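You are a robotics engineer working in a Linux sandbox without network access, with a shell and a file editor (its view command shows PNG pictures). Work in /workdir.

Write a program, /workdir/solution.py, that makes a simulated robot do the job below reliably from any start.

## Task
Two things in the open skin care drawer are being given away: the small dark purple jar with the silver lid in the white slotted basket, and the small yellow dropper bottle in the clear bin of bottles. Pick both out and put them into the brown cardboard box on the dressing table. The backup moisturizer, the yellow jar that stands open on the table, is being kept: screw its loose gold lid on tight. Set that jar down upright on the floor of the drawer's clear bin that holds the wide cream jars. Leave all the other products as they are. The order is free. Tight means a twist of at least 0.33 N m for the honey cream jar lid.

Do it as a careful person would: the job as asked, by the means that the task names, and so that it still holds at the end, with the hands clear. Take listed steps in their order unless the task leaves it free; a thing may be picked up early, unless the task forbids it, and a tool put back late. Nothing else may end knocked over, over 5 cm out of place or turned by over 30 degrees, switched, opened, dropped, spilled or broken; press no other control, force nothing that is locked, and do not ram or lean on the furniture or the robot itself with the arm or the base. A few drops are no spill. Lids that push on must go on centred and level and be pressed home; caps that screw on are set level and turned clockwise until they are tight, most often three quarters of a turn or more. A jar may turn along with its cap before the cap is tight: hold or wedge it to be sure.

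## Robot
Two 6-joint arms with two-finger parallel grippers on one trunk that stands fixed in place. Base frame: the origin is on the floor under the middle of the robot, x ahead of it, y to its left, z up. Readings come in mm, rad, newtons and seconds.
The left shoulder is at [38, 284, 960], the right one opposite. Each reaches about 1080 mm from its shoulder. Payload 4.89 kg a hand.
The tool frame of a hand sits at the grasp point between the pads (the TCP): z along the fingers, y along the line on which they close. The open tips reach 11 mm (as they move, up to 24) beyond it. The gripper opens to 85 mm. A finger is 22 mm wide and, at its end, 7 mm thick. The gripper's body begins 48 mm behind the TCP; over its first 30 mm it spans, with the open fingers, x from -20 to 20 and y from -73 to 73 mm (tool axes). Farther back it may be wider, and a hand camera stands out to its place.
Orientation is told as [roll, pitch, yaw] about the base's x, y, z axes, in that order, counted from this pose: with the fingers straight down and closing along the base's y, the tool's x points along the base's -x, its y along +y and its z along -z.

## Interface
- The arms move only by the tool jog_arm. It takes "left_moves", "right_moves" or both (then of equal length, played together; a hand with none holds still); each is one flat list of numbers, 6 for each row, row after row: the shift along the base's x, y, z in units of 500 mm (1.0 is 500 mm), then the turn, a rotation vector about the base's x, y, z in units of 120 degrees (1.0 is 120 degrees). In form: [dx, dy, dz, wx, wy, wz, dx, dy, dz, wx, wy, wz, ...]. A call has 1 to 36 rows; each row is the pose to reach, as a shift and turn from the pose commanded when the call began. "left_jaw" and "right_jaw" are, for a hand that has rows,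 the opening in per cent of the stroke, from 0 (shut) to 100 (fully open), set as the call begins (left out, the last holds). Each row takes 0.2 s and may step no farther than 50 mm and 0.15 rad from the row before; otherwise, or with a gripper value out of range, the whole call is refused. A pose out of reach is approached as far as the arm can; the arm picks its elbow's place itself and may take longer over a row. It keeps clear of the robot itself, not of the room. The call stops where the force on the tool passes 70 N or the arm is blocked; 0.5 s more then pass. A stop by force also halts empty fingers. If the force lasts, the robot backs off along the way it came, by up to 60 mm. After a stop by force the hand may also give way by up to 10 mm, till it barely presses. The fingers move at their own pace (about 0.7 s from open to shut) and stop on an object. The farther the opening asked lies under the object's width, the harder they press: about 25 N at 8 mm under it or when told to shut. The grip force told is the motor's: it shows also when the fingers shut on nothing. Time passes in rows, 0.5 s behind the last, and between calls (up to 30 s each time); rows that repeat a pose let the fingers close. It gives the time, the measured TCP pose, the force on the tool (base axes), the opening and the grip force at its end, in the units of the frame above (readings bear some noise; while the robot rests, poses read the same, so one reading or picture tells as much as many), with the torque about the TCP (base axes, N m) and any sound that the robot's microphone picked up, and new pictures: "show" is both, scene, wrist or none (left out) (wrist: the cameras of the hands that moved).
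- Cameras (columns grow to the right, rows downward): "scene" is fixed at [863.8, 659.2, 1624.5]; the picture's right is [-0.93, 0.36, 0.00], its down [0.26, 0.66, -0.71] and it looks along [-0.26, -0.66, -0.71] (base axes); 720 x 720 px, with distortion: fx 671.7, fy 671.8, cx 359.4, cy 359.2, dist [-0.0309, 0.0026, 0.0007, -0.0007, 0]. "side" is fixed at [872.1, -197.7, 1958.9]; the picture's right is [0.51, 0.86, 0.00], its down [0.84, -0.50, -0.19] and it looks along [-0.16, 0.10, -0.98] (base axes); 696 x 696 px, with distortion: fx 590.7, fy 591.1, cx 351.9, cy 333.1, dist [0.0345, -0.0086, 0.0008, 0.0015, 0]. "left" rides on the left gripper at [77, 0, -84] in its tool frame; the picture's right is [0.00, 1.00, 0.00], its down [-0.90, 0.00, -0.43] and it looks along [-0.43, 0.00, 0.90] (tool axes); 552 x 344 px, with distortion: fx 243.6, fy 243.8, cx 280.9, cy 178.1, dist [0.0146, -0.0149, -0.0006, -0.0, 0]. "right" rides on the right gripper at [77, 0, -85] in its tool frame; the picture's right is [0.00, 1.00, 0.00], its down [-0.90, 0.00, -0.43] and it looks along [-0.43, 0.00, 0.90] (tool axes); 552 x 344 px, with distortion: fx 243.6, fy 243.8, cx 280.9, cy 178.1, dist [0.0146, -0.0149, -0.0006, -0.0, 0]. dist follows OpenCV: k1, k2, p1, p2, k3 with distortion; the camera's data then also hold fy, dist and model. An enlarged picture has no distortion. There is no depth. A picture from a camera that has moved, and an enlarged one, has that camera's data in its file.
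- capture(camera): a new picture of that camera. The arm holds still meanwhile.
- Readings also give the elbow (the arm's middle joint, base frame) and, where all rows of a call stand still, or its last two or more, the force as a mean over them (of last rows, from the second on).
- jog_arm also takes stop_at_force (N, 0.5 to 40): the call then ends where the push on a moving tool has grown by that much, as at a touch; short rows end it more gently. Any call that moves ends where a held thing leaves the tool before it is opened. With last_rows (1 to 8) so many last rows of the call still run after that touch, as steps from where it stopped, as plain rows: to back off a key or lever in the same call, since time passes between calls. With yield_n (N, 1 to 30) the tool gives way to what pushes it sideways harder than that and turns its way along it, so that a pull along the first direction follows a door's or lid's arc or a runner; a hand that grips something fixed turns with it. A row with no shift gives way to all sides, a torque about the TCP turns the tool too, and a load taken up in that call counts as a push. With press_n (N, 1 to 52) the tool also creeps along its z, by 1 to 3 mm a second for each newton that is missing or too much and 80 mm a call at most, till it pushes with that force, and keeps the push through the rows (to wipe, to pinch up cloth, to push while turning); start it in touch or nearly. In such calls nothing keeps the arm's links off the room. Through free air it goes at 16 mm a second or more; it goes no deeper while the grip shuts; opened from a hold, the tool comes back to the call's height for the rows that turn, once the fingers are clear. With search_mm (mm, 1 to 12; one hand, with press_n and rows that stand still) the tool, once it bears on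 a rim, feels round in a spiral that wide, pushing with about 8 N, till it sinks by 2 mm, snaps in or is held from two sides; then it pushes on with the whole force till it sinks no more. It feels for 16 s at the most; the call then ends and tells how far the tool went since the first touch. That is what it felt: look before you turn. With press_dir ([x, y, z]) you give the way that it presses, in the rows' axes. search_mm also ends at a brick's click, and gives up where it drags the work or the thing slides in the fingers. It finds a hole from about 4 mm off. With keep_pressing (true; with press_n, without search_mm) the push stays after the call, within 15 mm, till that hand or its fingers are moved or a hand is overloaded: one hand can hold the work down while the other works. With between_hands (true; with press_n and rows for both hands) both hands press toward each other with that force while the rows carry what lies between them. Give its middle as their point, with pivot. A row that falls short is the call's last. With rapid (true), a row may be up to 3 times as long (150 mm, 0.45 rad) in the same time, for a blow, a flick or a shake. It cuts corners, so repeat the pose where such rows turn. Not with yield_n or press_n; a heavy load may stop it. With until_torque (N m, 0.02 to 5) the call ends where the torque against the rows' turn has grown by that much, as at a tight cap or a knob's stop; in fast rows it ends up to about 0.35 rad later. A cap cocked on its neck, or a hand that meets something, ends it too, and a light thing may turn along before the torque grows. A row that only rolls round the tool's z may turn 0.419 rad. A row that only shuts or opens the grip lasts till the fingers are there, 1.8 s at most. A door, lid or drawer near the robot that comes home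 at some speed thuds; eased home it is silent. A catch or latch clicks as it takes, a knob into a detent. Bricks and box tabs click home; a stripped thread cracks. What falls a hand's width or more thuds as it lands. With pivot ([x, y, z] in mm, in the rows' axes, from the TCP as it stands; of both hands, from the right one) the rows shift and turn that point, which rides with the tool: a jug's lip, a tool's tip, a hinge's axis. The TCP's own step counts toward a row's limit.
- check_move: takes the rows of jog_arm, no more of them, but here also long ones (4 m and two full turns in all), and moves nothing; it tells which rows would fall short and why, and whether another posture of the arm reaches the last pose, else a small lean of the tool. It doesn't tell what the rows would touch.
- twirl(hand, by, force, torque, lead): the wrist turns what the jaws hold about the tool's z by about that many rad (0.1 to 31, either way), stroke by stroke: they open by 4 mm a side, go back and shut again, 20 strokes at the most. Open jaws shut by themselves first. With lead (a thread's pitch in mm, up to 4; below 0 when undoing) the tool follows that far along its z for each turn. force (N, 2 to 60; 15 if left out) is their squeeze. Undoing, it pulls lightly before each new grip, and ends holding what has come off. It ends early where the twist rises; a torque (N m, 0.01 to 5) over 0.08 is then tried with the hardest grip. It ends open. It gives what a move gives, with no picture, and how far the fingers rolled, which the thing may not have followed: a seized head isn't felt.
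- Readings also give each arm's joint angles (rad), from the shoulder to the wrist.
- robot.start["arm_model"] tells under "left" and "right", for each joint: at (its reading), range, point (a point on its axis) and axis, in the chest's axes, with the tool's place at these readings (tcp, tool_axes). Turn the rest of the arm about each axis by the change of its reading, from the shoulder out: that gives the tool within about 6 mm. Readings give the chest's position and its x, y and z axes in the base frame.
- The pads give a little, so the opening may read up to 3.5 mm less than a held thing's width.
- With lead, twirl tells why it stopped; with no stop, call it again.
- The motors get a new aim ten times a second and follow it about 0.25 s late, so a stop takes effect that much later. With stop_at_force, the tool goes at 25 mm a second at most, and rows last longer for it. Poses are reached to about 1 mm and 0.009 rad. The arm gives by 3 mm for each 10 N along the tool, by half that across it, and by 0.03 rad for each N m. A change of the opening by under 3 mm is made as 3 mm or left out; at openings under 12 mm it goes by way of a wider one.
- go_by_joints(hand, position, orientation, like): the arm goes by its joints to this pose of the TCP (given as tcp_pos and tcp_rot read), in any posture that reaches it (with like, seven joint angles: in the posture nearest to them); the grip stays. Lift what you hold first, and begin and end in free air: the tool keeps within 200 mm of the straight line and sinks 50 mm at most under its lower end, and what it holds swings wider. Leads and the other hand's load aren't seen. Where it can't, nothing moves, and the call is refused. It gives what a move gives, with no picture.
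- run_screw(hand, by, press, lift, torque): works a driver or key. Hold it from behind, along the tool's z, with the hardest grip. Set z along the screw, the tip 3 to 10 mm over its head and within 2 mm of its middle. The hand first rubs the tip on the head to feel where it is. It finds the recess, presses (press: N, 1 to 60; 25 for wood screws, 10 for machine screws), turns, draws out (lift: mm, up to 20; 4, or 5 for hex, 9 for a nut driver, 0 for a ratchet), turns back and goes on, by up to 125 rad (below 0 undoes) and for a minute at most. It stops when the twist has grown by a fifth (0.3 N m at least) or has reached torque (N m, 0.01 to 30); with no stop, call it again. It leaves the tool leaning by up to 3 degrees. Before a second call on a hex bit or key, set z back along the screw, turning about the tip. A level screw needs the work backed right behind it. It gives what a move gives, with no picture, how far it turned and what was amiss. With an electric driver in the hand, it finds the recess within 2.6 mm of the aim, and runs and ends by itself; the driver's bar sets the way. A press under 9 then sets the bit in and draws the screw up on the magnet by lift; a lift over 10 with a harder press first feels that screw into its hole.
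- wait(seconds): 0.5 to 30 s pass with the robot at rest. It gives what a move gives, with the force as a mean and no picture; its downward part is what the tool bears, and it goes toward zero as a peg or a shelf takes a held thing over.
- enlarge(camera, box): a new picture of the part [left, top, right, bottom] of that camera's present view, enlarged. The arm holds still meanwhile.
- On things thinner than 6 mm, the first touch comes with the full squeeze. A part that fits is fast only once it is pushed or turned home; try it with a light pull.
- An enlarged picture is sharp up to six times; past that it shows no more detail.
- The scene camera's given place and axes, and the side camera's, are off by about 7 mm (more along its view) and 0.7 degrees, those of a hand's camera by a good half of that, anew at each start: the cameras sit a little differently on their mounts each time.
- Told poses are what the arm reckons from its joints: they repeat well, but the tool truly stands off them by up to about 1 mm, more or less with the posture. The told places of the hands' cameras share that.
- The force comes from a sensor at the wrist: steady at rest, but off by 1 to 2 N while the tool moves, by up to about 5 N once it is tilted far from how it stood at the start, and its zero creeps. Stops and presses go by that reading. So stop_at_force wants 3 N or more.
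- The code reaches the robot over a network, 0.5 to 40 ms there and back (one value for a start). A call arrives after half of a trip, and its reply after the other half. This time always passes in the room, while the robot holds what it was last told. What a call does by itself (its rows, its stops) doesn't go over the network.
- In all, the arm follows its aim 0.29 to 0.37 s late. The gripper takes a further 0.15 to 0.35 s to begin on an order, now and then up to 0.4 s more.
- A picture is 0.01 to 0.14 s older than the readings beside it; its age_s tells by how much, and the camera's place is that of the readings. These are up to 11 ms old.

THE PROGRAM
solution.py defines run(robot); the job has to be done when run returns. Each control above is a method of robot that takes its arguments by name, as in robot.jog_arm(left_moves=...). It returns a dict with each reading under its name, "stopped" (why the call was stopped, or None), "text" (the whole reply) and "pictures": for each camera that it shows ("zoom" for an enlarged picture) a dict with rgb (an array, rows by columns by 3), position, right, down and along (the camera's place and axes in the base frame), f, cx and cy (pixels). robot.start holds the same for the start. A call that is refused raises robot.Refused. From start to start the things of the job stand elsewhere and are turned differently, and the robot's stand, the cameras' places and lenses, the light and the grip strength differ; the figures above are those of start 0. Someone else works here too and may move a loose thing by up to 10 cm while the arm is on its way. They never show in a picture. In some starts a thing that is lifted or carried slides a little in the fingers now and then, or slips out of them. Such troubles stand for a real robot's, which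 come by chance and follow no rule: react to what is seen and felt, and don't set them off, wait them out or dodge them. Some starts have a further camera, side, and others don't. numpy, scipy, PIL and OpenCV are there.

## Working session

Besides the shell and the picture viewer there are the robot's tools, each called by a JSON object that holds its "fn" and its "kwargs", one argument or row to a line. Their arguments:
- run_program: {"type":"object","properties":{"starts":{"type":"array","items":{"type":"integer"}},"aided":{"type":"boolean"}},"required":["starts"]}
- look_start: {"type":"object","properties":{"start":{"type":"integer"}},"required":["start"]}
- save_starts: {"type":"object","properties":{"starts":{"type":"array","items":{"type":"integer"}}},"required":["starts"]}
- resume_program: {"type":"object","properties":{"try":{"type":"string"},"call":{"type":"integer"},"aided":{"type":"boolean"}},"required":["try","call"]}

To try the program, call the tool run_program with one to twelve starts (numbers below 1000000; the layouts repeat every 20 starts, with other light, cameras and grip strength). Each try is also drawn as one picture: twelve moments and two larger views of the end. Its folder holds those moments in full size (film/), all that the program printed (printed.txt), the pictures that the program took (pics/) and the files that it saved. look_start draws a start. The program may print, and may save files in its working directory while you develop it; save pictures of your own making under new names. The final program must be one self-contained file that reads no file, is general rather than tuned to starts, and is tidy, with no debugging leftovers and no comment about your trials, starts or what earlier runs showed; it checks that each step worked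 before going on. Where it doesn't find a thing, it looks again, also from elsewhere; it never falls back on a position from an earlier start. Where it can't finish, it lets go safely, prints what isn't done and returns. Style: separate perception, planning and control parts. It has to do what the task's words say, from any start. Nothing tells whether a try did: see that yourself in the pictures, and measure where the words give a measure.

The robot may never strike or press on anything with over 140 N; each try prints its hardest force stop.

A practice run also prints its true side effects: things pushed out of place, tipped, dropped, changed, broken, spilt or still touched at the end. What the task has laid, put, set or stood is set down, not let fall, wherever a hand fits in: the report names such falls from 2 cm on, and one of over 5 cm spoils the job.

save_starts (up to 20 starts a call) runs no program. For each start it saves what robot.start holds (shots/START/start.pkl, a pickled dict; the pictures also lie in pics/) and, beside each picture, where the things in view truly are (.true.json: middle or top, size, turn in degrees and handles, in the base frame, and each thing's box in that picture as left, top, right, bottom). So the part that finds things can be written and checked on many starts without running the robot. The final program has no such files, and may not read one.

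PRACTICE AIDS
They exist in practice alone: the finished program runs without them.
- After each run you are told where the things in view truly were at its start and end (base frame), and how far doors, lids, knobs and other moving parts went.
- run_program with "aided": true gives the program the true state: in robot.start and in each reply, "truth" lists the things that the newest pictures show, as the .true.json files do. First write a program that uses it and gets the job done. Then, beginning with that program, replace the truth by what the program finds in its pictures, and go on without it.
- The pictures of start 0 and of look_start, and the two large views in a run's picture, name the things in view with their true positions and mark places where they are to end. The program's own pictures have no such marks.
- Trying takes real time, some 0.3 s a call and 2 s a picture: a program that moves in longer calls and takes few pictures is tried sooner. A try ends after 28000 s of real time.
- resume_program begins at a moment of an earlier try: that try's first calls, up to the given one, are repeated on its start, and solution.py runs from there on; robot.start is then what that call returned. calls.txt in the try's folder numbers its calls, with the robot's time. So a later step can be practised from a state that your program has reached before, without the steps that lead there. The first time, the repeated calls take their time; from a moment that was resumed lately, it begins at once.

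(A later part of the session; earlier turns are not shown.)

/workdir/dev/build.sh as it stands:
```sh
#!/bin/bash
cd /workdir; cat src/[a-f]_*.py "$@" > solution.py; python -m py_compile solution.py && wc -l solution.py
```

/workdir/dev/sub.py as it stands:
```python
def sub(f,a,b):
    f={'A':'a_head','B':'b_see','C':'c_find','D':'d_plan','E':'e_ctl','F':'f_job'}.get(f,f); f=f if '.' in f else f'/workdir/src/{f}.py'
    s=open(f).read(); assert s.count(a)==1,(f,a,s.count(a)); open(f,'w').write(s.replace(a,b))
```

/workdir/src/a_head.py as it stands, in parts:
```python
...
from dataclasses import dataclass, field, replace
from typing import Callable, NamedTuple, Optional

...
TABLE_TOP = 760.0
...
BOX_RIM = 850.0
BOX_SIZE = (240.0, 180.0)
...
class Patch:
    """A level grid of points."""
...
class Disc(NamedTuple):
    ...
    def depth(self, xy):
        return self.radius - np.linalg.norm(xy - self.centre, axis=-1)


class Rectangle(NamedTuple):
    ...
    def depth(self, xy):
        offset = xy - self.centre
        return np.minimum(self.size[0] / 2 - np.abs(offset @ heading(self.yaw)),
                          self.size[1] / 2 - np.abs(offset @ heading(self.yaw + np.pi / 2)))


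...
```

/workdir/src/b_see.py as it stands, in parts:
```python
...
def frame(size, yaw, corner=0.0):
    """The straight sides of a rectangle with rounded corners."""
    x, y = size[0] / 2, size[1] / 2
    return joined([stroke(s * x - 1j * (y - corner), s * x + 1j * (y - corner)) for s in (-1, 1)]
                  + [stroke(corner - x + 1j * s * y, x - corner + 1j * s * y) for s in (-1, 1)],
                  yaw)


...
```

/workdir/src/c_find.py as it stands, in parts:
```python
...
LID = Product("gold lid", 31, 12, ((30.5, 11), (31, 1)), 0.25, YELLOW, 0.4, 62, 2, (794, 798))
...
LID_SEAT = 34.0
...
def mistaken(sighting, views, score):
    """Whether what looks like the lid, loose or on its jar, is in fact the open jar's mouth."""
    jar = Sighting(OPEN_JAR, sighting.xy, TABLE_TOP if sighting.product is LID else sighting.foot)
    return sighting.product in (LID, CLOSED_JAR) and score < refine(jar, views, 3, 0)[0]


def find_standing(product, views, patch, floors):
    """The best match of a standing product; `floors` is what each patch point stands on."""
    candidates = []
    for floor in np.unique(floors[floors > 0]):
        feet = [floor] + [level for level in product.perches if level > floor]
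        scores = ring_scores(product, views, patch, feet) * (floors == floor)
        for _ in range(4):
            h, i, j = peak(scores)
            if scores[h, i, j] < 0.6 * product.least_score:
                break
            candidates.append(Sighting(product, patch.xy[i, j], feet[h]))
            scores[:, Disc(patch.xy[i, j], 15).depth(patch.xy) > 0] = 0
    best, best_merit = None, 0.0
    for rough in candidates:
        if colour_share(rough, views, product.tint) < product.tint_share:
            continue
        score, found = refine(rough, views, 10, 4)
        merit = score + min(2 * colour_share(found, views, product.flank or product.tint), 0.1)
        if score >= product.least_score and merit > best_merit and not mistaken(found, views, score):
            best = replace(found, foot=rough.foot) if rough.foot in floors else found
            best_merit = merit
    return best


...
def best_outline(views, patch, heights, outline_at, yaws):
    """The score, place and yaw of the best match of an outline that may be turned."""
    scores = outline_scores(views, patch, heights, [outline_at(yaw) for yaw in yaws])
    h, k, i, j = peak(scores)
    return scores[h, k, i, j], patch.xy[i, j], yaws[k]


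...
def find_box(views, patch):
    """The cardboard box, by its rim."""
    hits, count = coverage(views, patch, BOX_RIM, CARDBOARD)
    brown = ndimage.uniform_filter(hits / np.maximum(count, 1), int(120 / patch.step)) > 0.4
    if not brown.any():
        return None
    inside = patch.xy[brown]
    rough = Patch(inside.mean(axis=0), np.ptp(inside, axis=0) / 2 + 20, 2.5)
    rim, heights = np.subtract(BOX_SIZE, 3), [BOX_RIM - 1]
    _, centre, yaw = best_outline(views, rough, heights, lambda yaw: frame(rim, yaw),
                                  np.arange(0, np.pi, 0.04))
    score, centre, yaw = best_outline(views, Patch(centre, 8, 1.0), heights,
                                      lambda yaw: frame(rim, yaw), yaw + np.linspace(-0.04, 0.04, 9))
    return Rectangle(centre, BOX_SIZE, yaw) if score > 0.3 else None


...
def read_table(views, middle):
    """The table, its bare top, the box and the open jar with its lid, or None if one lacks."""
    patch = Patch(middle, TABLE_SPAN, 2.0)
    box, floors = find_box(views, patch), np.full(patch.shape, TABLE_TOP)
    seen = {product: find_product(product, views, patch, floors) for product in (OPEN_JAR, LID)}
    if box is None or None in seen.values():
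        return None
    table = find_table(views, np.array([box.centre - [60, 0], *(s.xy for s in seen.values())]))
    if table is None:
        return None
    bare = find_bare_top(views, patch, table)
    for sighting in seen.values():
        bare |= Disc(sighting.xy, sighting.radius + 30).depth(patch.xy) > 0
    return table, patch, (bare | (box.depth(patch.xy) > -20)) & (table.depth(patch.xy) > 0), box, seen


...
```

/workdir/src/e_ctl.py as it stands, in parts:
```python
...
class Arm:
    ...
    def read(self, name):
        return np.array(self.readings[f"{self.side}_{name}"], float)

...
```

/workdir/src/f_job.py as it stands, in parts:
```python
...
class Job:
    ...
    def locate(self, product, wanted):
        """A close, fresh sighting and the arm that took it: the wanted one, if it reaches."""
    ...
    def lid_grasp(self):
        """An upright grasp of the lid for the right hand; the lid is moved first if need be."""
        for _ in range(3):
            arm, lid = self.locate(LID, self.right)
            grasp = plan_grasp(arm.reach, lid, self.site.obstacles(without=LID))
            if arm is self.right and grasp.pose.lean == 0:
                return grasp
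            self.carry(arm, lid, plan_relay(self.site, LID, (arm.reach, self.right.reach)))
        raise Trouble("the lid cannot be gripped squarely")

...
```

```bash
cd /workdir && python - <<'EOF'
exec(open('dev/sub.py').read())
sub('F','''            arm, lid = self.locate(LID, self.right)
            grasp =''','''            arm, lid = self.locate(LID, self.right)
            lid = replace(lid, foot=min(lid.foot, TABLE_TOP + LID_SEAT))
            grasp =''')
sub('C','''        if score >= product.least_score and merit > best_merit and not mistaken(found, views, score):
            best = replace(found, foot=rough.foot) if rough.foot in floors else found
            best_merit = merit
''','''        if score < product.least_score or merit <= best_merit or mistaken(found, views, score):
            continue
        best = replace(found, foot=rough.foot) if rough.foot in floors else found
        best_merit = merit
''')
sub('C','''    rim, heights = np.subtract(BOX_SIZE, 3), [BOX_RIM - 1]
    _, centre, yaw = best_outline(views, rough, heights, lambda yaw: frame(rim, yaw),
                                  np.arange(0, np.pi, 0.04))
    score, centre, yaw = best_outline(views, Patch(centre, 8, 1.0), heights,
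                                      lambda yaw: frame(rim, yaw), yaw + np.linspace(-0.04, 0.04, 9))
''','''    rim, heights = partial(frame, np.subtract(BOX_SIZE, 3)), [BOX_RIM - 1]
    _, centre, yaw = best_outline(views, rough, heights, rim, np.arange(0, np.pi, 0.04))
    score, centre, yaw = best_outline(views, Patch(centre, 8, 1.0), heights, rim,
                                      yaw + np.linspace(-0.04, 0.04, 9))
''')
sub('A','''from typing import''','''from functools import partial
from typing import''')
sub('C','''    return table, patch, (bare | (box.depth(patch.xy) > -20)) & (table.depth(patch.xy) > 0), box, seen
''','''    bare |= box.depth(patch.xy) > -20
    return table, patch, bare & (table.depth(patch.xy) > 0), box, seen
''')
EOF
dev/build.sh dev/tail.py; awk 'length>100{print FILENAME": "FNR}' src/*.py; rm -rf runs/020_* runs/021_* runs/023_* runs/024_* runs/025_* runs/026_*; df -h /workdir | tail -1
```

```text
1522 solution.py
/dev/vda        252G  3.1G   79G   4% /
```

{"fn": "run_program", "kwargs": {
  "starts": [121,122,123,124,125,126,127,128,129,130,131,132],
  "aided": true
}}

```text
start 121: the program ran to its end; ended at 480 s after 169 calls; force stops 0; side effects: none; picture: runs/031_start121/film.png
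truly, at the start (base frame, mm): retinol cream jar middle [707.0, 229.0, 779.0], turned 0.0 degrees; give-away box middle [802.0, -458.0, 805.0], turned 120.0 degrees; glow oil bottle middle [767.0, 388.0, 757.0], turned -90.0 degrees; honey cream jar middle [811.0, 96.0, 780.0], turned -59.0 degrees; cream bin top [568.0, 385.0, 734.0], turned -90.0 degrees; neck cream jar lid middle [527.0, 310.0, 790.0], turned -90.0 degrees; rose lotion bottle cap middle [619.0, 296.0, 807.0], turned -90.0 degrees; neck cream jar middle [527.0, 310.0, 764.0], turned -90.0 degrees; renewing serum bottle dropper middle [672.0, 297.0, 786.0], turned -90.0 degrees; vitamin serum bottle cap middle [671.0, 333.0, 802.0], turned -90.0 degrees; lip care stick middle [537.0, 241.0, 750.0], turned -96.0 degrees; lip shine stick middle [546.0, 257.0, 750.0], turned 92.0 degrees; lip shine stick cap middle [519.0, 256.0, 745.0], turned 92.0 degrees; cream spatula middle [600.0, 406.0, 780.0], turned -62.0 degrees; long lip serum pen middle [559.0, 216.0, 753.0], turned -93.0 degrees; rose lotion bottle middle [619.0, 296.0, 768.0], turned -90.0 degrees
truly, at the end (base frame, mm): retinol cream jar middle [791.0, -436.0, 785.0], turned 6.0 degrees; give-away box middle [802.0, -458.0, 805.0], turned 120.0 degrees; glow oil bottle middle [825.0, -507.0, 787.0], turned 161.0 degrees; honey cream jar middle [535.0, 422.0, 753.0], turned 125.0 degrees; cream bin top [568.0, 385.0, 734.0], turned -90.0 degrees; neck cream jar lid middle [527.0, 310.0, 790.0], turned -90.0 degrees; honey cream jar lid middle [535.0, 422.0, 771.0], turned -116.0 degrees; cream spatula middle [600.0, 406.0, 780.0], turned -62.0 degrees; rose lotion bottle cap middle [619.0, 296.0, 807.0], turned -90.0 degrees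; barrier cream jar lid middle [596.0, 465.0, 776.0], turned -90.0 degrees; plumping cream jar lid middle [600.0, 406.0, 771.0], turned -90.0 degrees; vitamin serum bottle cap middle [671.0, 333.0, 802.0], turned -90.0 degrees; neck cream jar middle [527.0, 310.0, 764.0], turned -90.0 degrees; barrier cream jar middle [596.0, 465.0, 757.0], turned -90.0 degrees; plumping cream jar middle [600.0, 406.0, 755.0], turned -90.0 degrees; cream bin middle [568.0, 385.0, 757.0], turned -90.0 degrees
truly, parts that move: skin care drawer slides from 0 (shut) to 445 (open) mm: 445 at the start, 445 to 445 on the way, 445 at the end
@ 33 pic 15 Trouble: the open jar is no longer where it was.
The job is done.

start 122: the program ran to its end; ended at 499 s after 175 calls; force stops 0; side effects: none; picture: runs/031_start122/film.png
truly, at the start (base frame, mm): retinol cream jar middle [657.0, 129.0, 779.0], turned 0.0 degrees; give-away box middle [712.0, -501.0, 805.0], turned 108.0 degrees; glow oil bottle middle [717.0, 288.0, 757.0], turned -90.0 degrees; honey cream jar middle [669.0, -162.0, 780.0], turned 115.0 degrees; cream bin top [518.0, 285.0, 734.0], turned -90.0 degrees; rose lotion bottle cap middle [569.0, 196.0, 807.0], turned -90.0 degrees; renewing serum bottle dropper middle [622.0, 198.0, 786.0], turned -90.0 degrees; neck cream jar lid middle [477.0, 210.0, 790.0], turned -90.0 degrees; vitamin serum bottle cap middle [621.0, 233.0, 802.0], turned -90.0 degrees; essence bottle cap middle [665.0, 201.0, 809.0], turned -90.0 degrees; lip scrub jar lid middle [592.0, 147.0, 775.0], turned 111.0 degrees; retinol cream jar lid middle [657.0, 129.0, 794.0], turned 0.0 degrees; rose lotion bottle middle [569.0, 196.0, 768.0], turned -90.0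 degrees; peptide serum bottle dropper middle [668.0, 245.0, 783.0], turned -90.0 degrees; neck cream jar middle [477.0, 210.0, 764.0], turned -90.0 degrees; day lotion bottle cap middle [681.0, 292.0, 813.0], turned -90.0 degrees
truly, at the end (base frame, mm): retinol cream jar middle [715.0, -510.0, 785.0], turned -34.0 degrees; give-away box middle [712.0, -501.0, 805.0], turned 108.0 degrees; glow oil bottle middle [688.0, -440.0, 787.0], turned -26.0 degrees; honey cream jar middle [489.0, 321.0, 753.0], turned -71.0 degrees; cream bin top [519.0, 285.0, 734.0], turned -90.0 degrees; barrier cream jar lid middle [547.0, 365.0, 776.0], turned -90.0 degrees; honey cream jar lid middle [489.0, 321.0, 771.0], turned -123.0 degrees; cream spatula middle [552.0, 306.0, 780.0], turned -62.0 degrees; glow oil bottle dropper middle [688.0, -440.0, 805.0], turned -26.0 degrees; plumping cream jar lid middle [552.0, 306.0, 771.0], turned -90.0 degrees; barrier cream jar middle [547.0, 365.0, 757.0], turned -90.0 degrees; face mist bottle cap middle [696.0, 376.0, 801.0], turned -50.0 degrees; day lotion bottle cap middle [682.0, 292.0, 813.0], turned -90.0 degrees; plumping cream jar middle [552.0, 306.0, 755.0], turned -90.0 degrees; neck cream jar lid middle [478.0, 210.0, 790.0], turned -90.0 degrees; vitamin serum bottle cap middle [622.0, 233.0, 802.0], turned -90.0 degrees
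truly, parts that move: skin care drawer slides from 0 (shut) to 445 (open) mm: 444 at the start, 443.9 to 444 on the way, 443.9 at the end
@ 96 pic 25 Trouble: the closed jar slipped out of the fingers.
@ 110 pic 30 Trouble: the closed jar does not come to stand.
The job is done.

start 123: the program ran to its end; ended at 537 s after 195 calls; force stops 0; side effects: none; picture: runs/031_start123/film.png
truly, at the start (base frame, mm): retinol cream jar middle [657.0, 129.0, 779.0], turned 0.0 degrees; give-away box middle [739.0, -546.0, 805.0], turned -18.0 degrees; glow oil bottle middle [717.0, 288.0, 757.0], turned -90.0 degrees; honey cream jar middle [871.0, -181.0, 780.0], turned -176.0 degrees; cream bin top [518.0, 285.0, 734.0], turned -90.0 degrees; rose lotion bottle cap middle [569.0, 196.0, 807.0], turned -90.0 degrees; neck cream jar lid middle [477.0, 210.0, 790.0], turned -90.0 degrees; vitamin serum bottle cap middle [621.0, 233.0, 802.0], turned -90.0 degrees; renewing serum bottle dropper middle [622.0, 197.0, 786.0], turned -90.0 degrees; essence bottle cap middle [665.0, 201.0, 809.0], turned -90.0 degrees; day lotion bottle cap middle [681.0, 292.0, 813.0], turned -90.0 degrees; cream spatula middle [550.0, 306.0, 780.0], turned -62.0 degrees; peptide serum bottle dropper middle [668.0, 245.0, 783.0], turned -90.0 degrees; plumping cream jar lid middle [550.0, 306.0, 771.0], turned -90.0 degrees; neck cream jar middle [477.0, 210.0, 764.0], turned -90.0 degrees; rose lotion bottle middle [569.0, 196.0, 768.0], turned -90.0 degrees
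truly, at the end (base frame, mm): retinol cream jar middle [742.0, -545.0, 785.0], turned 31.0 degrees; give-away box middle [739.0, -546.0, 805.0], turned -18.0 degrees; glow oil bottle middle [679.0, -513.0, 787.0], turned -121.0 degrees; honey cream jar middle [487.0, 321.0, 753.0], turned 4.0 degrees; cream bin top [518.0, 285.0, 734.0], turned -90.0 degrees; barrier cream jar lid middle [546.0, 365.0, 776.0], turned -90.0 degrees; honey cream jar lid middle [487.0, 321.0, 771.0], turned -114.0 degrees; cream spatula middle [550.0, 306.0, 780.0], turned -62.0 degrees; plumping cream jar lid middle [550.0, 306.0, 771.0], turned -90.0 degrees; barrier cream jar middle [546.0, 365.0, 757.0], turned -90.0 degrees; glow oil bottle dropper middle [679.0, -513.0, 805.0], turned -121.0 degrees; face mist bottle cap middle [695.0, 376.0, 801.0], turned -50.0 degrees; plumping cream jar middle [550.0, 306.0, 755.0], turned -90.0 degrees; day lotion bottle cap middle [694.0, 292.0, 813.0], turned -90.0 degrees; neck cream jar lid middle [477.0, 210.0, 790.0], turned -90.0 degrees; vitamin serum bottle cap middle [621.0, 233.0, 802.0], turned -90.0 degrees
truly, parts that move: skin care drawer slides from 0 (shut) to 445 (open) mm: 444.8 at the start, 444.8 to 444.8 on the way, 444.8 at the end
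@ 33 pic 15 Trouble: the open jar is no longer where it was.
@ 141 pic 40 Trouble: the yellow dropper bottle slipped out of the fingers.
@ 159 pic 46 Trouble: the yellow dropper bottle slipped out of the fingers.
The job is done.

start 124: the program ran to its end; ended at 480 s after 170 calls; force stops 0; side effects: none; picture: runs/031_start124/film.png
truly, at the start (base frame, mm): retinol cream jar middle [707.0, 229.0, 779.0], turned 0.0 degrees; give-away box middle [787.0, -427.0, 805.0], turned -119.0 degrees; glow oil bottle middle [767.0, 388.0, 757.0], turned -90.0 degrees; honey cream jar middle [854.0, 68.0, 780.0], turned 100.0 degrees; cream bin top [568.0, 385.0, 734.0], turned -90.0 degrees; neck cream jar lid middle [527.0, 310.0, 790.0], turned -90.0 degrees; rose lotion bottle cap middle [619.0, 296.0, 807.0], turned -90.0 degrees; neck cream jar middle [527.0, 310.0, 764.0], turned -90.0 degrees; vitamin serum bottle cap middle [671.0, 333.0, 802.0], turned -90.0 degrees; renewing serum bottle dropper middle [672.0, 297.0, 786.0], turned -90.0 degrees; cream spatula middle [600.0, 406.0, 780.0], turned -62.0 degrees; lip care stick middle [537.0, 241.0, 750.0], turned -96.0 degrees; lip shine stick cap middle [519.0, 256.0, 745.0], turned 92.0 degrees; lip shine stick middle [546.0, 257.0, 750.0], turned 92.0 degrees; plumping cream jar lid middle [600.0, 406.0, 771.0], turned -90.0 degrees; rose lotion bottle middle [619.0, 296.0, 768.0], turned -90.0 degrees
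truly, at the end (base frame, mm): retinol cream jar middle [786.0, -421.0, 785.0], turned -12.0 degrees; give-away box middle [787.0, -427.0, 805.0], turned -119.0 degrees; glow oil bottle middle [768.0, -489.0, 787.0], turned 103.0 degrees; honey cream jar middle [535.0, 423.0, 753.0], turned -84.0 degrees; cream bin top [568.0, 385.0, 734.0], turned -90.0 degrees; neck cream jar lid middle [527.0, 310.0, 790.0], turned -90.0 degrees; honey cream jar lid middle [535.0, 423.0, 771.0], turned -120.0 degrees; cream spatula middle [600.0, 406.0, 780.0], turned -62.0 degrees; rose lotion bottle cap middle [619.0, 296.0, 807.0], turned -90.0 degrees; barrier cream jar lid middle [596.0, 465.0, 776.0], turned -90.0 degrees; plumping cream jar lid middle [600.0, 406.0, 771.0], turned -90.0 degrees; vitamin serum bottle cap middle [671.0, 333.0, 802.0], turned -90.0 degrees; neck cream jar middle [527.0, 310.0, 764.0], turned -90.0 degrees; barrier cream jar middle [596.0, 465.0, 757.0], turned -90.0 degrees; plumping cream jar middle [600.0, 406.0, 755.0], turned -90.0 degrees; cream bin middle [568.0, 385.0, 757.0], turned -90.0 degrees
truly, parts that move: skin care drawer slides from 0 (shut) to 445 (open) mm: 445 at the start, 444.8 to 445 on the way, 444.8 at the end
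@ 33 pic 15 Trouble: the open jar is no longer where it was.
The job is done.

start 125: the program ran to its end; ended at 440 s after 159 calls; force stops 0; side effects: none; picture: runs/031_start125/film.png
truly, at the start (base frame, mm): retinol cream jar middle [657.0, 229.0, 779.0], turned 0.0 degrees; give-away box middle [767.0, -434.0, 805.0], turned -73.0 degrees; glow oil bottle middle [717.0, 388.0, 757.0], turned -90.0 degrees; honey cream jar middle [670.0, 71.0, 780.0], turned 45.0 degrees; cream bin top [518.0, 385.0, 734.0], turned -90.0 degrees; rose lotion bottle cap middle [569.0, 296.0, 807.0], turned -90.0 degrees; neck cream jar lid middle [477.0, 310.0, 790.0], turned -90.0 degrees; vitamin serum bottle cap middle [621.0, 333.0, 802.0], turned -90.0 degrees; renewing serum bottle dropper middle [622.0, 298.0, 786.0], turned -90.0 degrees; essence bottle cap middle [665.0, 301.0, 809.0], turned -90.0 degrees; cream spatula middle [550.0, 406.0, 780.0], turned -62.0 degrees; day lotion bottle cap middle [681.0, 392.0, 813.0], turned -90.0 degrees; neck cream jar middle [477.0, 310.0, 764.0], turned -90.0 degrees; plumping cream jar lid middle [550.0, 406.0, 771.0], turned -90.0 degrees; peptide serum bottle dropper middle [668.0, 345.0, 783.0], turned -90.0 degrees; rose lotion bottle middle [569.0, 296.0, 768.0], turned -90.0 degrees
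truly, at the end (base frame, mm): retinol cream jar middle [759.0, -408.0, 785.0], turned -3.0 degrees; give-away box middle [767.0, -434.0, 805.0], turned -73.0 degrees; glow oil bottle middle [783.0, -485.0, 787.0], turned 144.0 degrees; honey cream jar middle [487.0, 421.0, 753.0], turned -138.0 degrees; cream bin top [518.0, 385.0, 734.0], turned -90.0 degrees; rose lotion bottle cap middle [569.0, 296.0, 807.0], turned -90.0 degrees; cream spatula middle [550.0, 407.0, 780.0], turned -62.0 degrees; neck cream jar lid middle [477.0, 310.0, 790.0], turned -90.0 degrees; honey cream jar lid middle [487.0, 421.0, 771.0], turned -113.0 degrees; barrier cream jar lid middle [546.0, 465.0, 776.0], turned -90.0 degrees; plumping cream jar lid middle [550.0, 406.0, 771.0], turned -90.0 degrees; vitamin serum bottle cap middle [621.0, 333.0, 802.0], turned -90.0 degrees; day lotion bottle cap middle [681.0, 392.0, 813.0], turned -90.0 degrees; renewing serum bottle dropper middle [622.0, 298.0, 786.0], turned -90.0 degrees; plumping cream jar middle [550.0, 406.0, 755.0], turned -90.0 degrees; barrier cream jar middle [546.0, 465.0, 757.0], turned -90.0 degrees
truly, parts that move: skin care drawer slides from 0 (shut) to 445 (open) mm: 444.9 at the start, 444.9 to 444.9 on the way, 444.9 at the end
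The job is done.

start 126: the program ran to its end; ended at 410 s after 147 calls; force stops 0; side effects: none; picture: runs/031_start126/film.png
truly, at the start (base frame, mm): retinol cream jar middle [707.0, 129.0, 779.0], turned 0.0 degrees; give-away box middle [793.0, -500.0, 805.0], turned 52.0 degrees; glow oil bottle middle [767.0, 288.0, 757.0], turned -90.0 degrees; honey cream jar middle [750.0, -104.0, 780.0], turned -10.0 degrees; cream bin top [568.0, 285.0, 734.0], turned -90.0 degrees; day lotion bottle cap middle [731.0, 292.0, 813.0], turned -90.0 degrees; vitamin serum bottle cap middle [671.0, 233.0, 802.0], turned -90.0 degrees; rose lotion bottle cap middle [619.0, 196.0, 807.0], turned -90.0 degrees; essence bottle cap middle [715.0, 201.0, 809.0], turned -90.0 degrees; renewing serum bottle dropper middle [672.0, 197.0, 786.0], turned -90.0 degrees; peptide serum bottle dropper middle [718.0, 245.0, 783.0], turned -90.0 degrees; face mist bottle cap middle [745.0, 376.0, 801.0], turned -50.0 degrees; cream spatula middle [600.0, 306.0, 780.0], turned -62.0 degrees; cleansing oil bottle cap middle [767.0, 335.0, 792.0], turned -70.0 degrees; night serum bottle cap middle [778.0, 375.0, 800.0], turned -60.0 degrees; plumping cream jar lid middle [600.0, 306.0, 771.0], turned -90.0 degrees
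truly, at the end (base frame, mm): retinol cream jar middle [792.0, -498.0, 785.0], turned -5.0 degrees; give-away box middle [793.0, -500.0, 805.0], turned 52.0 degrees; glow oil bottle middle [739.0, -537.0, 787.0], turned -84.0 degrees; honey cream jar middle [535.0, 319.0, 753.0], turned 174.0 degrees; cream bin top [568.0, 285.0, 734.0], turned -90.0 degrees; barrier cream jar lid middle [596.0, 365.0, 776.0], turned -90.0 degrees; honey cream jar lid middle [535.0, 319.0, 771.0], turned -109.0 degrees; cream spatula middle [600.0, 306.0, 780.0], turned -62.0 degrees; plumping cream jar lid middle [600.0, 306.0, 771.0], turned -90.0 degrees; barrier cream jar middle [596.0, 365.0, 757.0], turned -90.0 degrees; neck cream jar lid middle [527.0, 210.0, 790.0], turned -90.0 degrees; plumping cream jar middle [600.0, 306.0, 755.0], turned -90.0 degrees; cream bin middle [568.0, 285.0, 757.0], turned -90.0 degrees; rose lotion bottle cap middle [619.0, 196.0, 807.0], turned -90.0 degrees; day lotion bottle cap middle [731.0, 292.0, 813.0], turned -90.0 degrees; vitamin serum bottle cap middle [671.0, 233.0, 802.0], turned -90.0 degrees
truly, parts that move: skin care drawer slides from 0 (shut) to 445 (open) mm: 445 at the start, 445 to 445 on the way, 445 at the end
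The job is done.

start 127: the program ran to its end; ended at 410 s after 148 calls; force stops 0; side effects: none; picture: runs/031_start127/film.png
truly, at the start (base frame, mm): retinol cream jar middle [657.0, 179.0, 779.0], turned 0.0 degrees; give-away box middle [756.0, -476.0, 805.0], turned 93.0 degrees; glow oil bottle middle [717.0, 338.0, 757.0], turned -90.0 degrees; honey cream jar middle [753.0, 72.0, 780.0], turned -167.0 degrees; cream bin top [518.0, 335.0, 734.0], turned -90.0 degrees; day lotion bottle cap middle [681.0, 342.0, 813.0], turned -90.0 degrees; vitamin serum bottle cap middle [621.0, 283.0, 802.0], turned -90.0 degrees; rose lotion bottle cap middle [569.0, 246.0, 807.0], turned -90.0 degrees; renewing serum bottle dropper middle [622.0, 247.0, 786.0], turned -90.0 degrees; essence bottle cap middle [665.0, 251.0, 809.0], turned -90.0 degrees; peptide serum bottle dropper middle [668.0, 295.0, 783.0], turned -90.0 degrees; honey cream jar lid middle [780.0, -130.0, 766.0], turned -90.0 degrees; cream spatula middle [550.0, 356.0, 780.0], turned -62.0 degrees; face mist bottle cap middle [695.0, 426.0, 801.0], turned -50.0 degrees; plumping cream jar lid middle [550.0, 356.0, 771.0], turned -90.0 degrees; neck cream jar lid middle [477.0, 260.0, 790.0], turned -90.0 degrees
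truly, at the end (base frame, mm): retinol cream jar middle [758.0, -476.0, 785.0], turned -43.0 degrees; give-away box middle [756.0, -476.0, 805.0], turned 93.0 degrees; glow oil bottle middle [743.0, -407.0, 787.0], turned -7.0 degrees; honey cream jar middle [487.0, 372.0, 753.0], turned -3.0 degrees; cream bin top [518.0, 335.0, 734.0], turned -90.0 degrees; barrier cream jar lid middle [546.0, 415.0, 776.0], turned -90.0 degrees; honey cream jar lid middle [487.0, 372.0, 771.0], turned -132.0 degrees; cream spatula middle [550.0, 356.0, 780.0], turned -62.0 degrees; plumping cream jar lid middle [550.0, 356.0, 771.0], turned -90.0 degrees; neck cream jar lid middle [477.0, 260.0, 790.0], turned -90.0 degrees; rose lotion bottle cap middle [569.0, 246.0, 807.0], turned -90.0 degrees; day lotion bottle cap middle [681.0, 342.0, 813.0], turned -90.0 degrees; barrier cream jar middle [546.0, 415.0, 757.0], turned -90.0 degrees; vitamin serum bottle cap middle [621.0, 283.0, 802.0], turned -90.0 degrees; plumping cream jar middle [550.0, 356.0, 755.0], turned -90.0 degrees; face mist bottle cap middle [695.0, 426.0, 801.0], turned -50.0 degrees
truly, parts that move: skin care drawer slides from 0 (shut) to 445 (open) mm: 444.9 at the start, 444.9 to 444.9 on the way, 444.9 at the end
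The job is done.

start 128: the program ran to its end; ended at 465 s after 169 calls; force stops 0; side effects: none; picture: runs/031_start128/film.png
truly, at the start (base frame, mm): retinol cream jar middle [707.0, 229.0, 779.0], turned 0.0 degrees; give-away box middle [769.0, -339.0, 805.0], turned -81.0 degrees; glow oil bottle middle [767.0, 388.0, 757.0], turned -90.0 degrees; honey cream jar middle [731.0, 8.0, 780.0], turned -106.0 degrees; cream bin top [568.0, 385.0, 734.0], turned -90.0 degrees; rose lotion bottle cap middle [619.0, 296.0, 807.0], turned -90.0 degrees; vitamin serum bottle cap middle [671.0, 333.0, 802.0], turned -90.0 degrees; renewing serum bottle dropper middle [672.0, 297.0, 786.0], turned -90.0 degrees; neck cream jar lid middle [527.0, 310.0, 790.0], turned -90.0 degrees; essence bottle cap middle [715.0, 301.0, 809.0], turned -90.0 degrees; day lotion bottle cap middle [731.0, 392.0, 813.0], turned -90.0 degrees; peptide serum bottle dropper middle [718.0, 345.0, 783.0], turned -90.0 degrees; cream spatula middle [600.0, 406.0, 780.0], turned -62.0 degrees; lip scrub jar lid middle [642.0, 247.0, 775.0], turned 111.0 degrees; rose lotion bottle middle [619.0, 296.0, 768.0], turned -90.0 degrees; retinol cream jar lid middle [707.0, 229.0, 794.0], turned 0.0 degrees
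truly, at the end (base frame, mm): retinol cream jar middle [768.0, -351.0, 785.0], turned -5.0 degrees; give-away box middle [769.0, -339.0, 805.0], turned -81.0 degrees; glow oil bottle middle [755.0, -276.0, 787.0], turned -45.0 degrees; honey cream jar middle [537.0, 424.0, 753.0], turned 63.0 degrees; cream bin top [568.0, 385.0, 734.0], turned -90.0 degrees; neck cream jar lid middle [527.0, 310.0, 790.0], turned -90.0 degrees; honey cream jar lid middle [537.0, 424.0, 771.0], turned -83.0 degrees; cream spatula middle [600.0, 406.0, 780.0], turned -62.0 degrees; rose lotion bottle cap middle [619.0, 296.0, 807.0], turned -90.0 degrees; barrier cream jar lid middle [596.0, 465.0, 776.0], turned -90.0 degrees; plumping cream jar lid middle [600.0, 406.0, 771.0], turned -90.0 degrees; vitamin serum bottle cap middle [671.0, 333.0, 802.0], turned -90.0 degrees; neck cream jar middle [527.0, 310.0, 764.0], turned -90.0 degrees; barrier cream jar middle [596.0, 465.0, 757.0], turned -90.0 degrees; plumping cream jar middle [600.0, 406.0, 755.0], turned -90.0 degrees; cream bin middle [568.0, 385.0, 757.0], turned -90.0 degrees
truly, parts that move: skin care drawer slides from 0 (shut) to 445 (open) mm: 444.9 at the start, 444.9 to 444.9 on the way, 444.9 at the end
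@ 33 pic 15 Trouble: the open jar is no longer where it was.
The job is done.

start 129: the program ran to its end; ended at 434 s after 159 calls; force stops 0; side effects: none; picture: runs/031_start129/film.png
truly, at the start (base frame, mm): retinol cream jar middle [757.0, 179.0, 779.0], turned 0.0 degrees; give-away box middle [836.0, -410.0, 805.0], turned -39.0 degrees; glow oil bottle middle [817.0, 338.0, 757.0], turned -90.0 degrees; honey cream jar middle [851.0, 56.0, 780.0], turned 147.0 degrees; cream bin top [618.0, 335.0, 734.0], turned -90.0 degrees; rose lotion bottle cap middle [669.0, 246.0, 807.0], turned -90.0 degrees; vitamin serum bottle cap middle [721.0, 283.0, 802.0], turned -90.0 degrees; renewing serum bottle dropper middle [722.0, 248.0, 786.0], turned -90.0 degrees; day lotion bottle cap middle [781.0, 342.0, 813.0], turned -90.0 degrees; neck cream jar lid middle [577.0, 260.0, 790.0], turned -90.0 degrees; cream spatula middle [650.0, 356.0, 780.0], turned -62.0 degrees; essence bottle cap middle [765.0, 251.0, 809.0], turned -90.0 degrees; plumping cream jar lid middle [650.0, 356.0, 771.0], turned -90.0 degrees; peptide serum bottle dropper middle [768.0, 295.0, 783.0], turned -90.0 degrees; barrier cream jar lid middle [646.0, 415.0, 776.0], turned -90.0 degrees; rose lotion bottle middle [669.0, 246.0, 768.0], turned -90.0 degrees
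truly, at the end (base frame, mm): retinol cream jar middle [835.0, -412.0, 785.0], turned 3.0 degrees; give-away box middle [836.0, -410.0, 805.0], turned -39.0 degrees; glow oil bottle middle [774.0, -382.0, 787.0], turned -142.0 degrees; honey cream jar middle [586.0, 371.0, 753.0], turned -57.0 degrees; cream bin top [618.0, 335.0, 734.0], turned -90.0 degrees; honey cream jar lid middle [586.0, 371.0, 771.0], turned -137.0 degrees; neck cream jar lid middle [577.0, 260.0, 790.0], turned -90.0 degrees; barrier cream jar lid middle [646.0, 415.0, 776.0], turned -90.0 degrees; cream spatula middle [650.0, 356.0, 780.0], turned -62.0 degrees; plumping cream jar lid middle [650.0, 356.0, 771.0], turned -90.0 degrees; barrier cream jar middle [646.0, 415.0, 757.0], turned -90.0 degrees; rose lotion bottle cap middle [669.0, 246.0, 807.0], turned -90.0 degrees; neck cream jar middle [577.0, 260.0, 764.0], turned -90.0 degrees; plumping cream jar middle [650.0, 356.0, 755.0], turned -90.0 degrees; cream bin middle [618.0, 335.0, 757.0], turned -90.0 degrees; vitamin serum bottle cap middle [721.0, 283.0, 802.0], turned -90.0 degrees
truly, parts that move: skin care drawer slides from 0 (shut) to 445 (open) mm: 445 at the start, 445 to 445 on the way, 445 at the end
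The job is done.

start 130: the program ran to its end; ended at 445 s after 160 calls; force stops 0; side effects: none; picture: runs/031_start130/film.png
truly, at the start (base frame, mm): retinol cream jar middle [707.0, 179.0, 779.0], turned 0.0 degrees; give-away box middle [801.0, -315.0, 805.0], turned -99.0 degrees; glow oil bottle middle [767.0, 338.0, 757.0], turned -90.0 degrees; honey cream jar middle [739.0, -40.0, 780.0], turned 94.0 degrees; cream bin top [568.0, 335.0, 734.0], turned -90.0 degrees; rose lotion bottle cap middle [619.0, 246.0, 807.0], turned -90.0 degrees; neck cream jar lid middle [527.0, 260.0, 790.0], turned -90.0 degrees; vitamin serum bottle cap middle [671.0, 283.0, 802.0], turned -90.0 degrees; renewing serum bottle dropper middle [672.0, 248.0, 786.0], turned -90.0 degrees; essence bottle cap middle [715.0, 251.0, 809.0], turned -90.0 degrees; cream spatula middle [600.0, 356.0, 780.0], turned -62.0 degrees; day lotion bottle cap middle [731.0, 342.0, 813.0], turned -90.0 degrees; neck cream jar middle [527.0, 260.0, 764.0], turned -90.0 degrees; plumping cream jar lid middle [600.0, 356.0, 771.0], turned -90.0 degrees; peptide serum bottle dropper middle [718.0, 295.0, 783.0], turned -90.0 degrees; rose lotion bottle middle [619.0, 246.0, 768.0], turned -90.0 degrees
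truly, at the end (base frame, mm): retinol cream jar middle [794.0, -325.0, 785.0], turned 1.0 degrees; give-away box middle [801.0, -315.0, 805.0], turned -99.0 degrees; glow oil bottle middle [810.0, -249.0, 787.0], turned -28.0 degrees; honey cream jar middle [537.0, 374.0, 753.0], turned -100.0 degrees; cream bin top [568.0, 335.0, 734.0], turned -90.0 degrees; honey cream jar lid middle [537.0, 374.0, 771.0], turned -30.0 degrees; barrier cream jar lid middle [596.0, 415.0, 776.0], turned -90.0 degrees; cream spatula middle [600.0, 356.0, 780.0], turned -62.0 degrees; neck cream jar lid middle [527.0, 260.0, 790.0], turned -90.0 degrees; plumping cream jar lid middle [600.0, 356.0, 771.0], turned -90.0 degrees; barrier cream jar middle [596.0, 415.0, 757.0], turned -90.0 degrees; rose lotion bottle cap middle [619.0, 246.0, 807.0], turned -90.0 degrees; plumping cream jar middle [600.0, 356.0, 755.0], turned -90.0 degrees; vitamin serum bottle cap middle [671.0, 283.0, 802.0], turned -90.0 degrees; cream bin middle [568.0, 335.0, 757.0], turned -90.0 degrees; neck cream jar middle [527.0, 260.0, 764.0], turned -90.0 degrees
truly, parts that move: skin care drawer slides from 0 (shut) to 445 (open) mm: 444.9 at the start, 444.9 to 444.9 on the way, 444.9 at the end
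The job is done.

start 131: the program ran to its end; ended at 486 s after 177 calls; force stops 0; side effects: none; picture: runs/031_start131/film.png
truly, at the start (base frame, mm): retinol cream jar middle [707.0, 179.0, 779.0], turned 0.0 degrees; give-away box middle [768.0, -365.0, 805.0], turned -113.0 degrees; glow oil bottle middle [767.0, 338.0, 757.0], turned -90.0 degrees; honey cream jar middle [702.0, 45.0, 780.0], turned -29.0 degrees; cream bin top [568.0, 335.0, 734.0], turned -90.0 degrees; day lotion bottle cap middle [731.0, 342.0, 813.0], turned -90.0 degrees; vitamin serum bottle cap middle [671.0, 283.0, 802.0], turned -90.0 degrees; essence bottle cap middle [715.0, 251.0, 809.0], turned -90.0 degrees; rose lotion bottle cap middle [619.0, 246.0, 807.0], turned -90.0 degrees; renewing serum bottle dropper middle [672.0, 248.0, 786.0], turned -90.0 degrees; peptide serum bottle dropper middle [718.0, 295.0, 783.0], turned -90.0 degrees; face mist bottle cap middle [745.0, 426.0, 801.0], turned -50.0 degrees; cream spatula middle [600.0, 356.0, 780.0], turned -62.0 degrees; black serum bottle dropper middle [768.0, 249.0, 781.0], turned -89.0 degrees; cleansing oil bottle cap middle [767.0, 385.0, 792.0], turned -70.0 degrees; calming serum bottle dropper middle [758.0, 296.0, 774.0], turned -90.0 degrees
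truly, at the end (base frame, mm): retinol cream jar middle [773.0, -339.0, 785.0], turned -3.0 degrees; give-away box middle [768.0, -365.0, 805.0], turned -113.0 degrees; glow oil bottle middle [740.0, -417.0, 787.0], turned -43.0 degrees; honey cream jar middle [535.0, 373.0, 753.0], turned 137.0 degrees; cream bin top [568.0, 335.0, 734.0], turned -90.0 degrees; honey cream jar lid middle [535.0, 373.0, 771.0], turned -125.0 degrees; barrier cream jar lid middle [596.0, 415.0, 776.0], turned -90.0 degrees; cream spatula middle [600.0, 356.0, 780.0], turned -62.0 degrees; neck cream jar lid middle [527.0, 260.0, 790.0], turned -90.0 degrees; plumping cream jar lid middle [600.0, 356.0, 771.0], turned -90.0 degrees; barrier cream jar middle [596.0, 415.0, 757.0], turned -90.0 degrees; rose lotion bottle cap middle [619.0, 246.0, 807.0], turned -90.0 degrees; plumping cream jar middle [600.0, 356.0, 755.0], turned -90.0 degrees; vitamin serum bottle cap middle [671.0, 283.0, 802.0], turned -90.0 degrees; cream bin middle [568.0, 335.0, 757.0], turned -90.0 degrees; neck cream jar middle [527.0, 260.0, 764.0], turned -90.0 degrees
truly, parts that move: skin care drawer slides from 0 (shut) to 445 (open) mm: 445 at the start, 445 to 445 on the way, 445 at the end
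@ 141 pic 38 Trouble: the yellow dropper bottle slipped out of the fingers.
The job is done.

start 132: the program ran to its end; ended at 435 s after 159 calls; force stops 0; side effects: none; picture: runs/031_start132/film.png
truly, at the start (base frame, mm): retinol cream jar middle [657.0, 229.0, 779.0], turned 0.0 degrees; give-away box middle [740.0, -225.0, 805.0], turned 176.0 degrees; glow oil bottle middle [717.0, 388.0, 757.0], turned -90.0 degrees; honey cream jar middle [685.0, 23.0, 780.0], turned -2.0 degrees; cream bin top [518.0, 385.0, 734.0], turned -90.0 degrees; rose lotion bottle cap middle [569.0, 296.0, 807.0], turned -90.0 degrees; neck cream jar lid middle [477.0, 310.0, 790.0], turned -90.0 degrees; vitamin serum bottle cap middle [621.0, 333.0, 802.0], turned -90.0 degrees; renewing serum bottle dropper middle [622.0, 297.0, 786.0], turned -90.0 degrees; cream spatula middle [550.0, 406.0, 780.0], turned -62.0 degrees; day lotion bottle cap middle [681.0, 392.0, 813.0], turned -90.0 degrees; essence bottle cap middle [665.0, 301.0, 809.0], turned -90.0 degrees; plumping cream jar lid middle [550.0, 406.0, 771.0], turned -90.0 degrees; peptide serum bottle dropper middle [668.0, 345.0, 783.0], turned -90.0 degrees; barrier cream jar lid middle [546.0, 465.0, 776.0], turned -90.0 degrees; neck cream jar middle [477.0, 310.0, 764.0], turned -90.0 degrees
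truly, at the end (base frame, mm): retinol cream jar middle [714.0, -221.0, 785.0], turned 20.0 degrees; give-away box middle [740.0, -225.0, 805.0], turned 176.0 degrees; glow oil bottle middle [798.0, -227.0, 787.0], turned -113.0 degrees; honey cream jar middle [486.0, 423.0, 753.0], turned 179.0 degrees; cream bin top [518.0, 385.0, 734.0], turned -90.0 degrees; rose lotion bottle cap middle [569.0, 296.0, 807.0], turned -90.0 degrees; cream spatula middle [550.0, 406.0, 780.0], turned -62.0 degrees; neck cream jar lid middle [477.0, 310.0, 790.0], turned -90.0 degrees; honey cream jar lid middle [486.0, 423.0, 771.0], turned -7.0 degrees; barrier cream jar lid middle [546.0, 465.0, 776.0], turned -90.0 degrees; plumping cream jar lid middle [550.0, 406.0, 771.0], turned -90.0 degrees; vitamin serum bottle cap middle [621.0, 333.0, 802.0], turned -90.0 degrees; day lotion bottle cap middle [681.0, 392.0, 813.0], turned -90.0 degrees; renewing serum bottle dropper middle [622.0, 297.0, 786.0], turned -90.0 degrees; barrier cream jar middle [546.0, 465.0, 757.0], turned -90.0 degrees; plumping cream jar middle [550.0, 406.0, 755.0], turned -90.0 degrees
truly, parts that move: skin care drawer slides from 0 (shut) to 445 (open) mm: 444.8 at the start, 444.8 to 444.8 on the way, 444.8 at the end
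The job is done.
```

```bash
cd /workdir; grep -n -B12 -A14 "does not come to stand" runs/031_start122/log.txt | cut -c1-215; grep -n -B5 "closed jar slipped" runs/031_start122/log.txt | cut -c1-200
```

```text
132-103 279.6 left 29 {} [690.2  -2.6 936.5] [ 1.1 -0.   0. ] miss 0.7 w 85.3 g 0.1 F [-0.4 -0.3  1.1] T [ 0.03 -0.06  0.01]
133-104   PIC 28 locate/deliver/keep_moisturizer
134-    find_standing 0.5s closed jar pics [27, 28] [670.3 -42.5] foot 760.0 across None err [0.3 0.5] dz 0 tilt 0
135-    plan_grasp 0.0s [670.3  -42.5  804.33] yaw -0.47 lean 0.0 opening 85.0
136-    plan_setting 4.7s [485.8  320.   777.33] yaw 2.96
137-105 289.0 left 17 {} [669.4 -42.6 835.1] [-0.47 -0.    0.  ] miss 0.9 w 85.3 g 0.0 F [1.5 0.  1.1] T [-0.01  0.22  0.  ]
138-106   PIC 29 pick/pick/carry/deliver
139-    still_there 0.0s closed jar True score 0.47
140-107 291.0 left 1 {'stop_at_force': 6.0} [670.9 -41.9 804.2] [-0.47 -0.    0.  ] miss 0.9 w 84.8 g 0.0 F [ 0.1 -1.   0.7] T [0.14 0.02 0.01]
141-108 292.4 left 1 {'left_jaw': 62.35} [670.9 -41.7 804.6] [-0.47 -0.   -0.01] miss 0.4 w 61.6 g 27.5 F [-0.5 -0.9  1.9] T [ 0.08 -0.02  0.01]
142-109 299.8 left 33 {} [486.1 319.6 895.9] [2.95 0.   0.  ] miss 0.7 w 61.6 g 33.9 F [ 0.4 -1.2 -1.1] T [0.17 0.06 0.01]
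143-110 303.7 left 6 {'stop_at_force': 5.0} [485.9 319.3 823.1] [2.95 0.01 0.  ] miss 52.8 w 61.6 g 33.8 F [ 0.6 -0.2 -0.9] T [0.02 0.09 0.01] stopped in row 4 (left hand): the force on the tool changed by as much a
144:TROUBLE the closed jar does not come to stand
145-111 311.4 left 35 {} [670.1 -42.  824.7] [-0.46 -0.    0.  ] miss 0.7 w 61.6 g 33.6 F [ 0.3 -0.5 -1. ] T [ 0.05  0.03 -0.01]
146-112 313.0 left 2 {'stop_at_force': 5.0} [670.6 -42.3 807.6] [-0.47 -0.    0.  ] miss 13.3 w 61.6 g 34.4 F [ 0.3 -0.5 -0.2] T [0.05 0.08 0.  ] stopped in row 2 (left hand): the force on the tool changed by as muc
147-113 314.5 left 1 {'left_jaw': 100.0} [670.6 -42.3 807.6] [-0.47 -0.    0.  ] miss 0.0 w 85.3 g 0.1 F [ 0.5 -0.2  1.6] T [0.02 0.08 0.  ]
148-114 318.6 left 17 {} [650.1 -82.2 935.7] [-2.04 -0.   -0.  ] miss 0.4 w 85.3 g 0.0 F [ 0.1 -0.4  0.7] T [ 0.05  0.   -0.01]
149-115   PIC 30 locate/deliver/keep_moisturizer
150-116 325.1 left 29 {} [690.7  -2.5 936.2] [ 1.1 -0.  -0. ] miss 0.3 w 85.3 g 0.1 F [ 0.  -0.6  0.2] T [ 0.07  0.   -0.01]
151-117   PIC 31 locate/deliver/keep_moisturizer
152-    find_standing 0.5s closed jar pics [30, 31] [665.6 -38.8] foot 760.0 across None err [0.6 0.2] dz 0 tilt 0
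153-    plan_grasp 0.0s [665.6  -38.8  804.33] yaw -0.47 lean 0.0 opening 85.0
154-    plan_setting 4.7s [485.8  320.   777.33] yaw 2.96
155-118 334.5 left 17 {} [665.8 -39.1 834.9] [-0.46  0.    0.  ] miss 0.4 w 85.3 g 0.0 F [0.8 0.3 0. ] T [-0.04  0.1   0.  ]
156-119   PIC 32 pick/pick/carry/deliver
157-    still_there 0.0s closed jar True score 0.48
158-120 336.5 left 1 {'stop_at_force': 6.0} [665.2 -39.  804.4] [-0.47 -0.    0.  ] miss 0.5 w 85.3 g 0.1 F [ 0.3 -0.5  1.1] T [0.07 0.03 0.  ]
119-    still_there 0.0s closed jar True score 0.50
120-93 256.0 left 1 {'stop_at_force': 6.0} [676.1 -44.6 804.3] [-0.47 -0.    0.  ] miss 0.8 w 85.3 g 0.0 F [0.3 0.  1.5] T [-0.01  0.04  0.01]
121-94 258.0 left 1 {'left_jaw': 62.35} [676.  -44.7 804.5] [-0.47 -0.    0.  ] miss 0.2 w 62.1 g 34.8 F [ 0.6 -0.3  1.3] T [-0.03  0.05  0.02]
122-96 260.6 left 1 {'left_jaw': 100.0} [652.3   1.5 839.4] [-0.04  0.01 -0.01] miss 0.2 w 84.8 g 0.1 F [ 0.7 -0.5  0.6] T [0.05 0.09 0.  ]
123-96 260.6 left 33 {} [652.3   1.5 839.4] [-0.04  0.01 -0.01] miss 363.9 w 84.8 g 0.1 F [ 0.7 -0.5  0.6] T [0.05 0.09 0.  ]
124:TROUBLE the closed jar slipped out of the fingers
```

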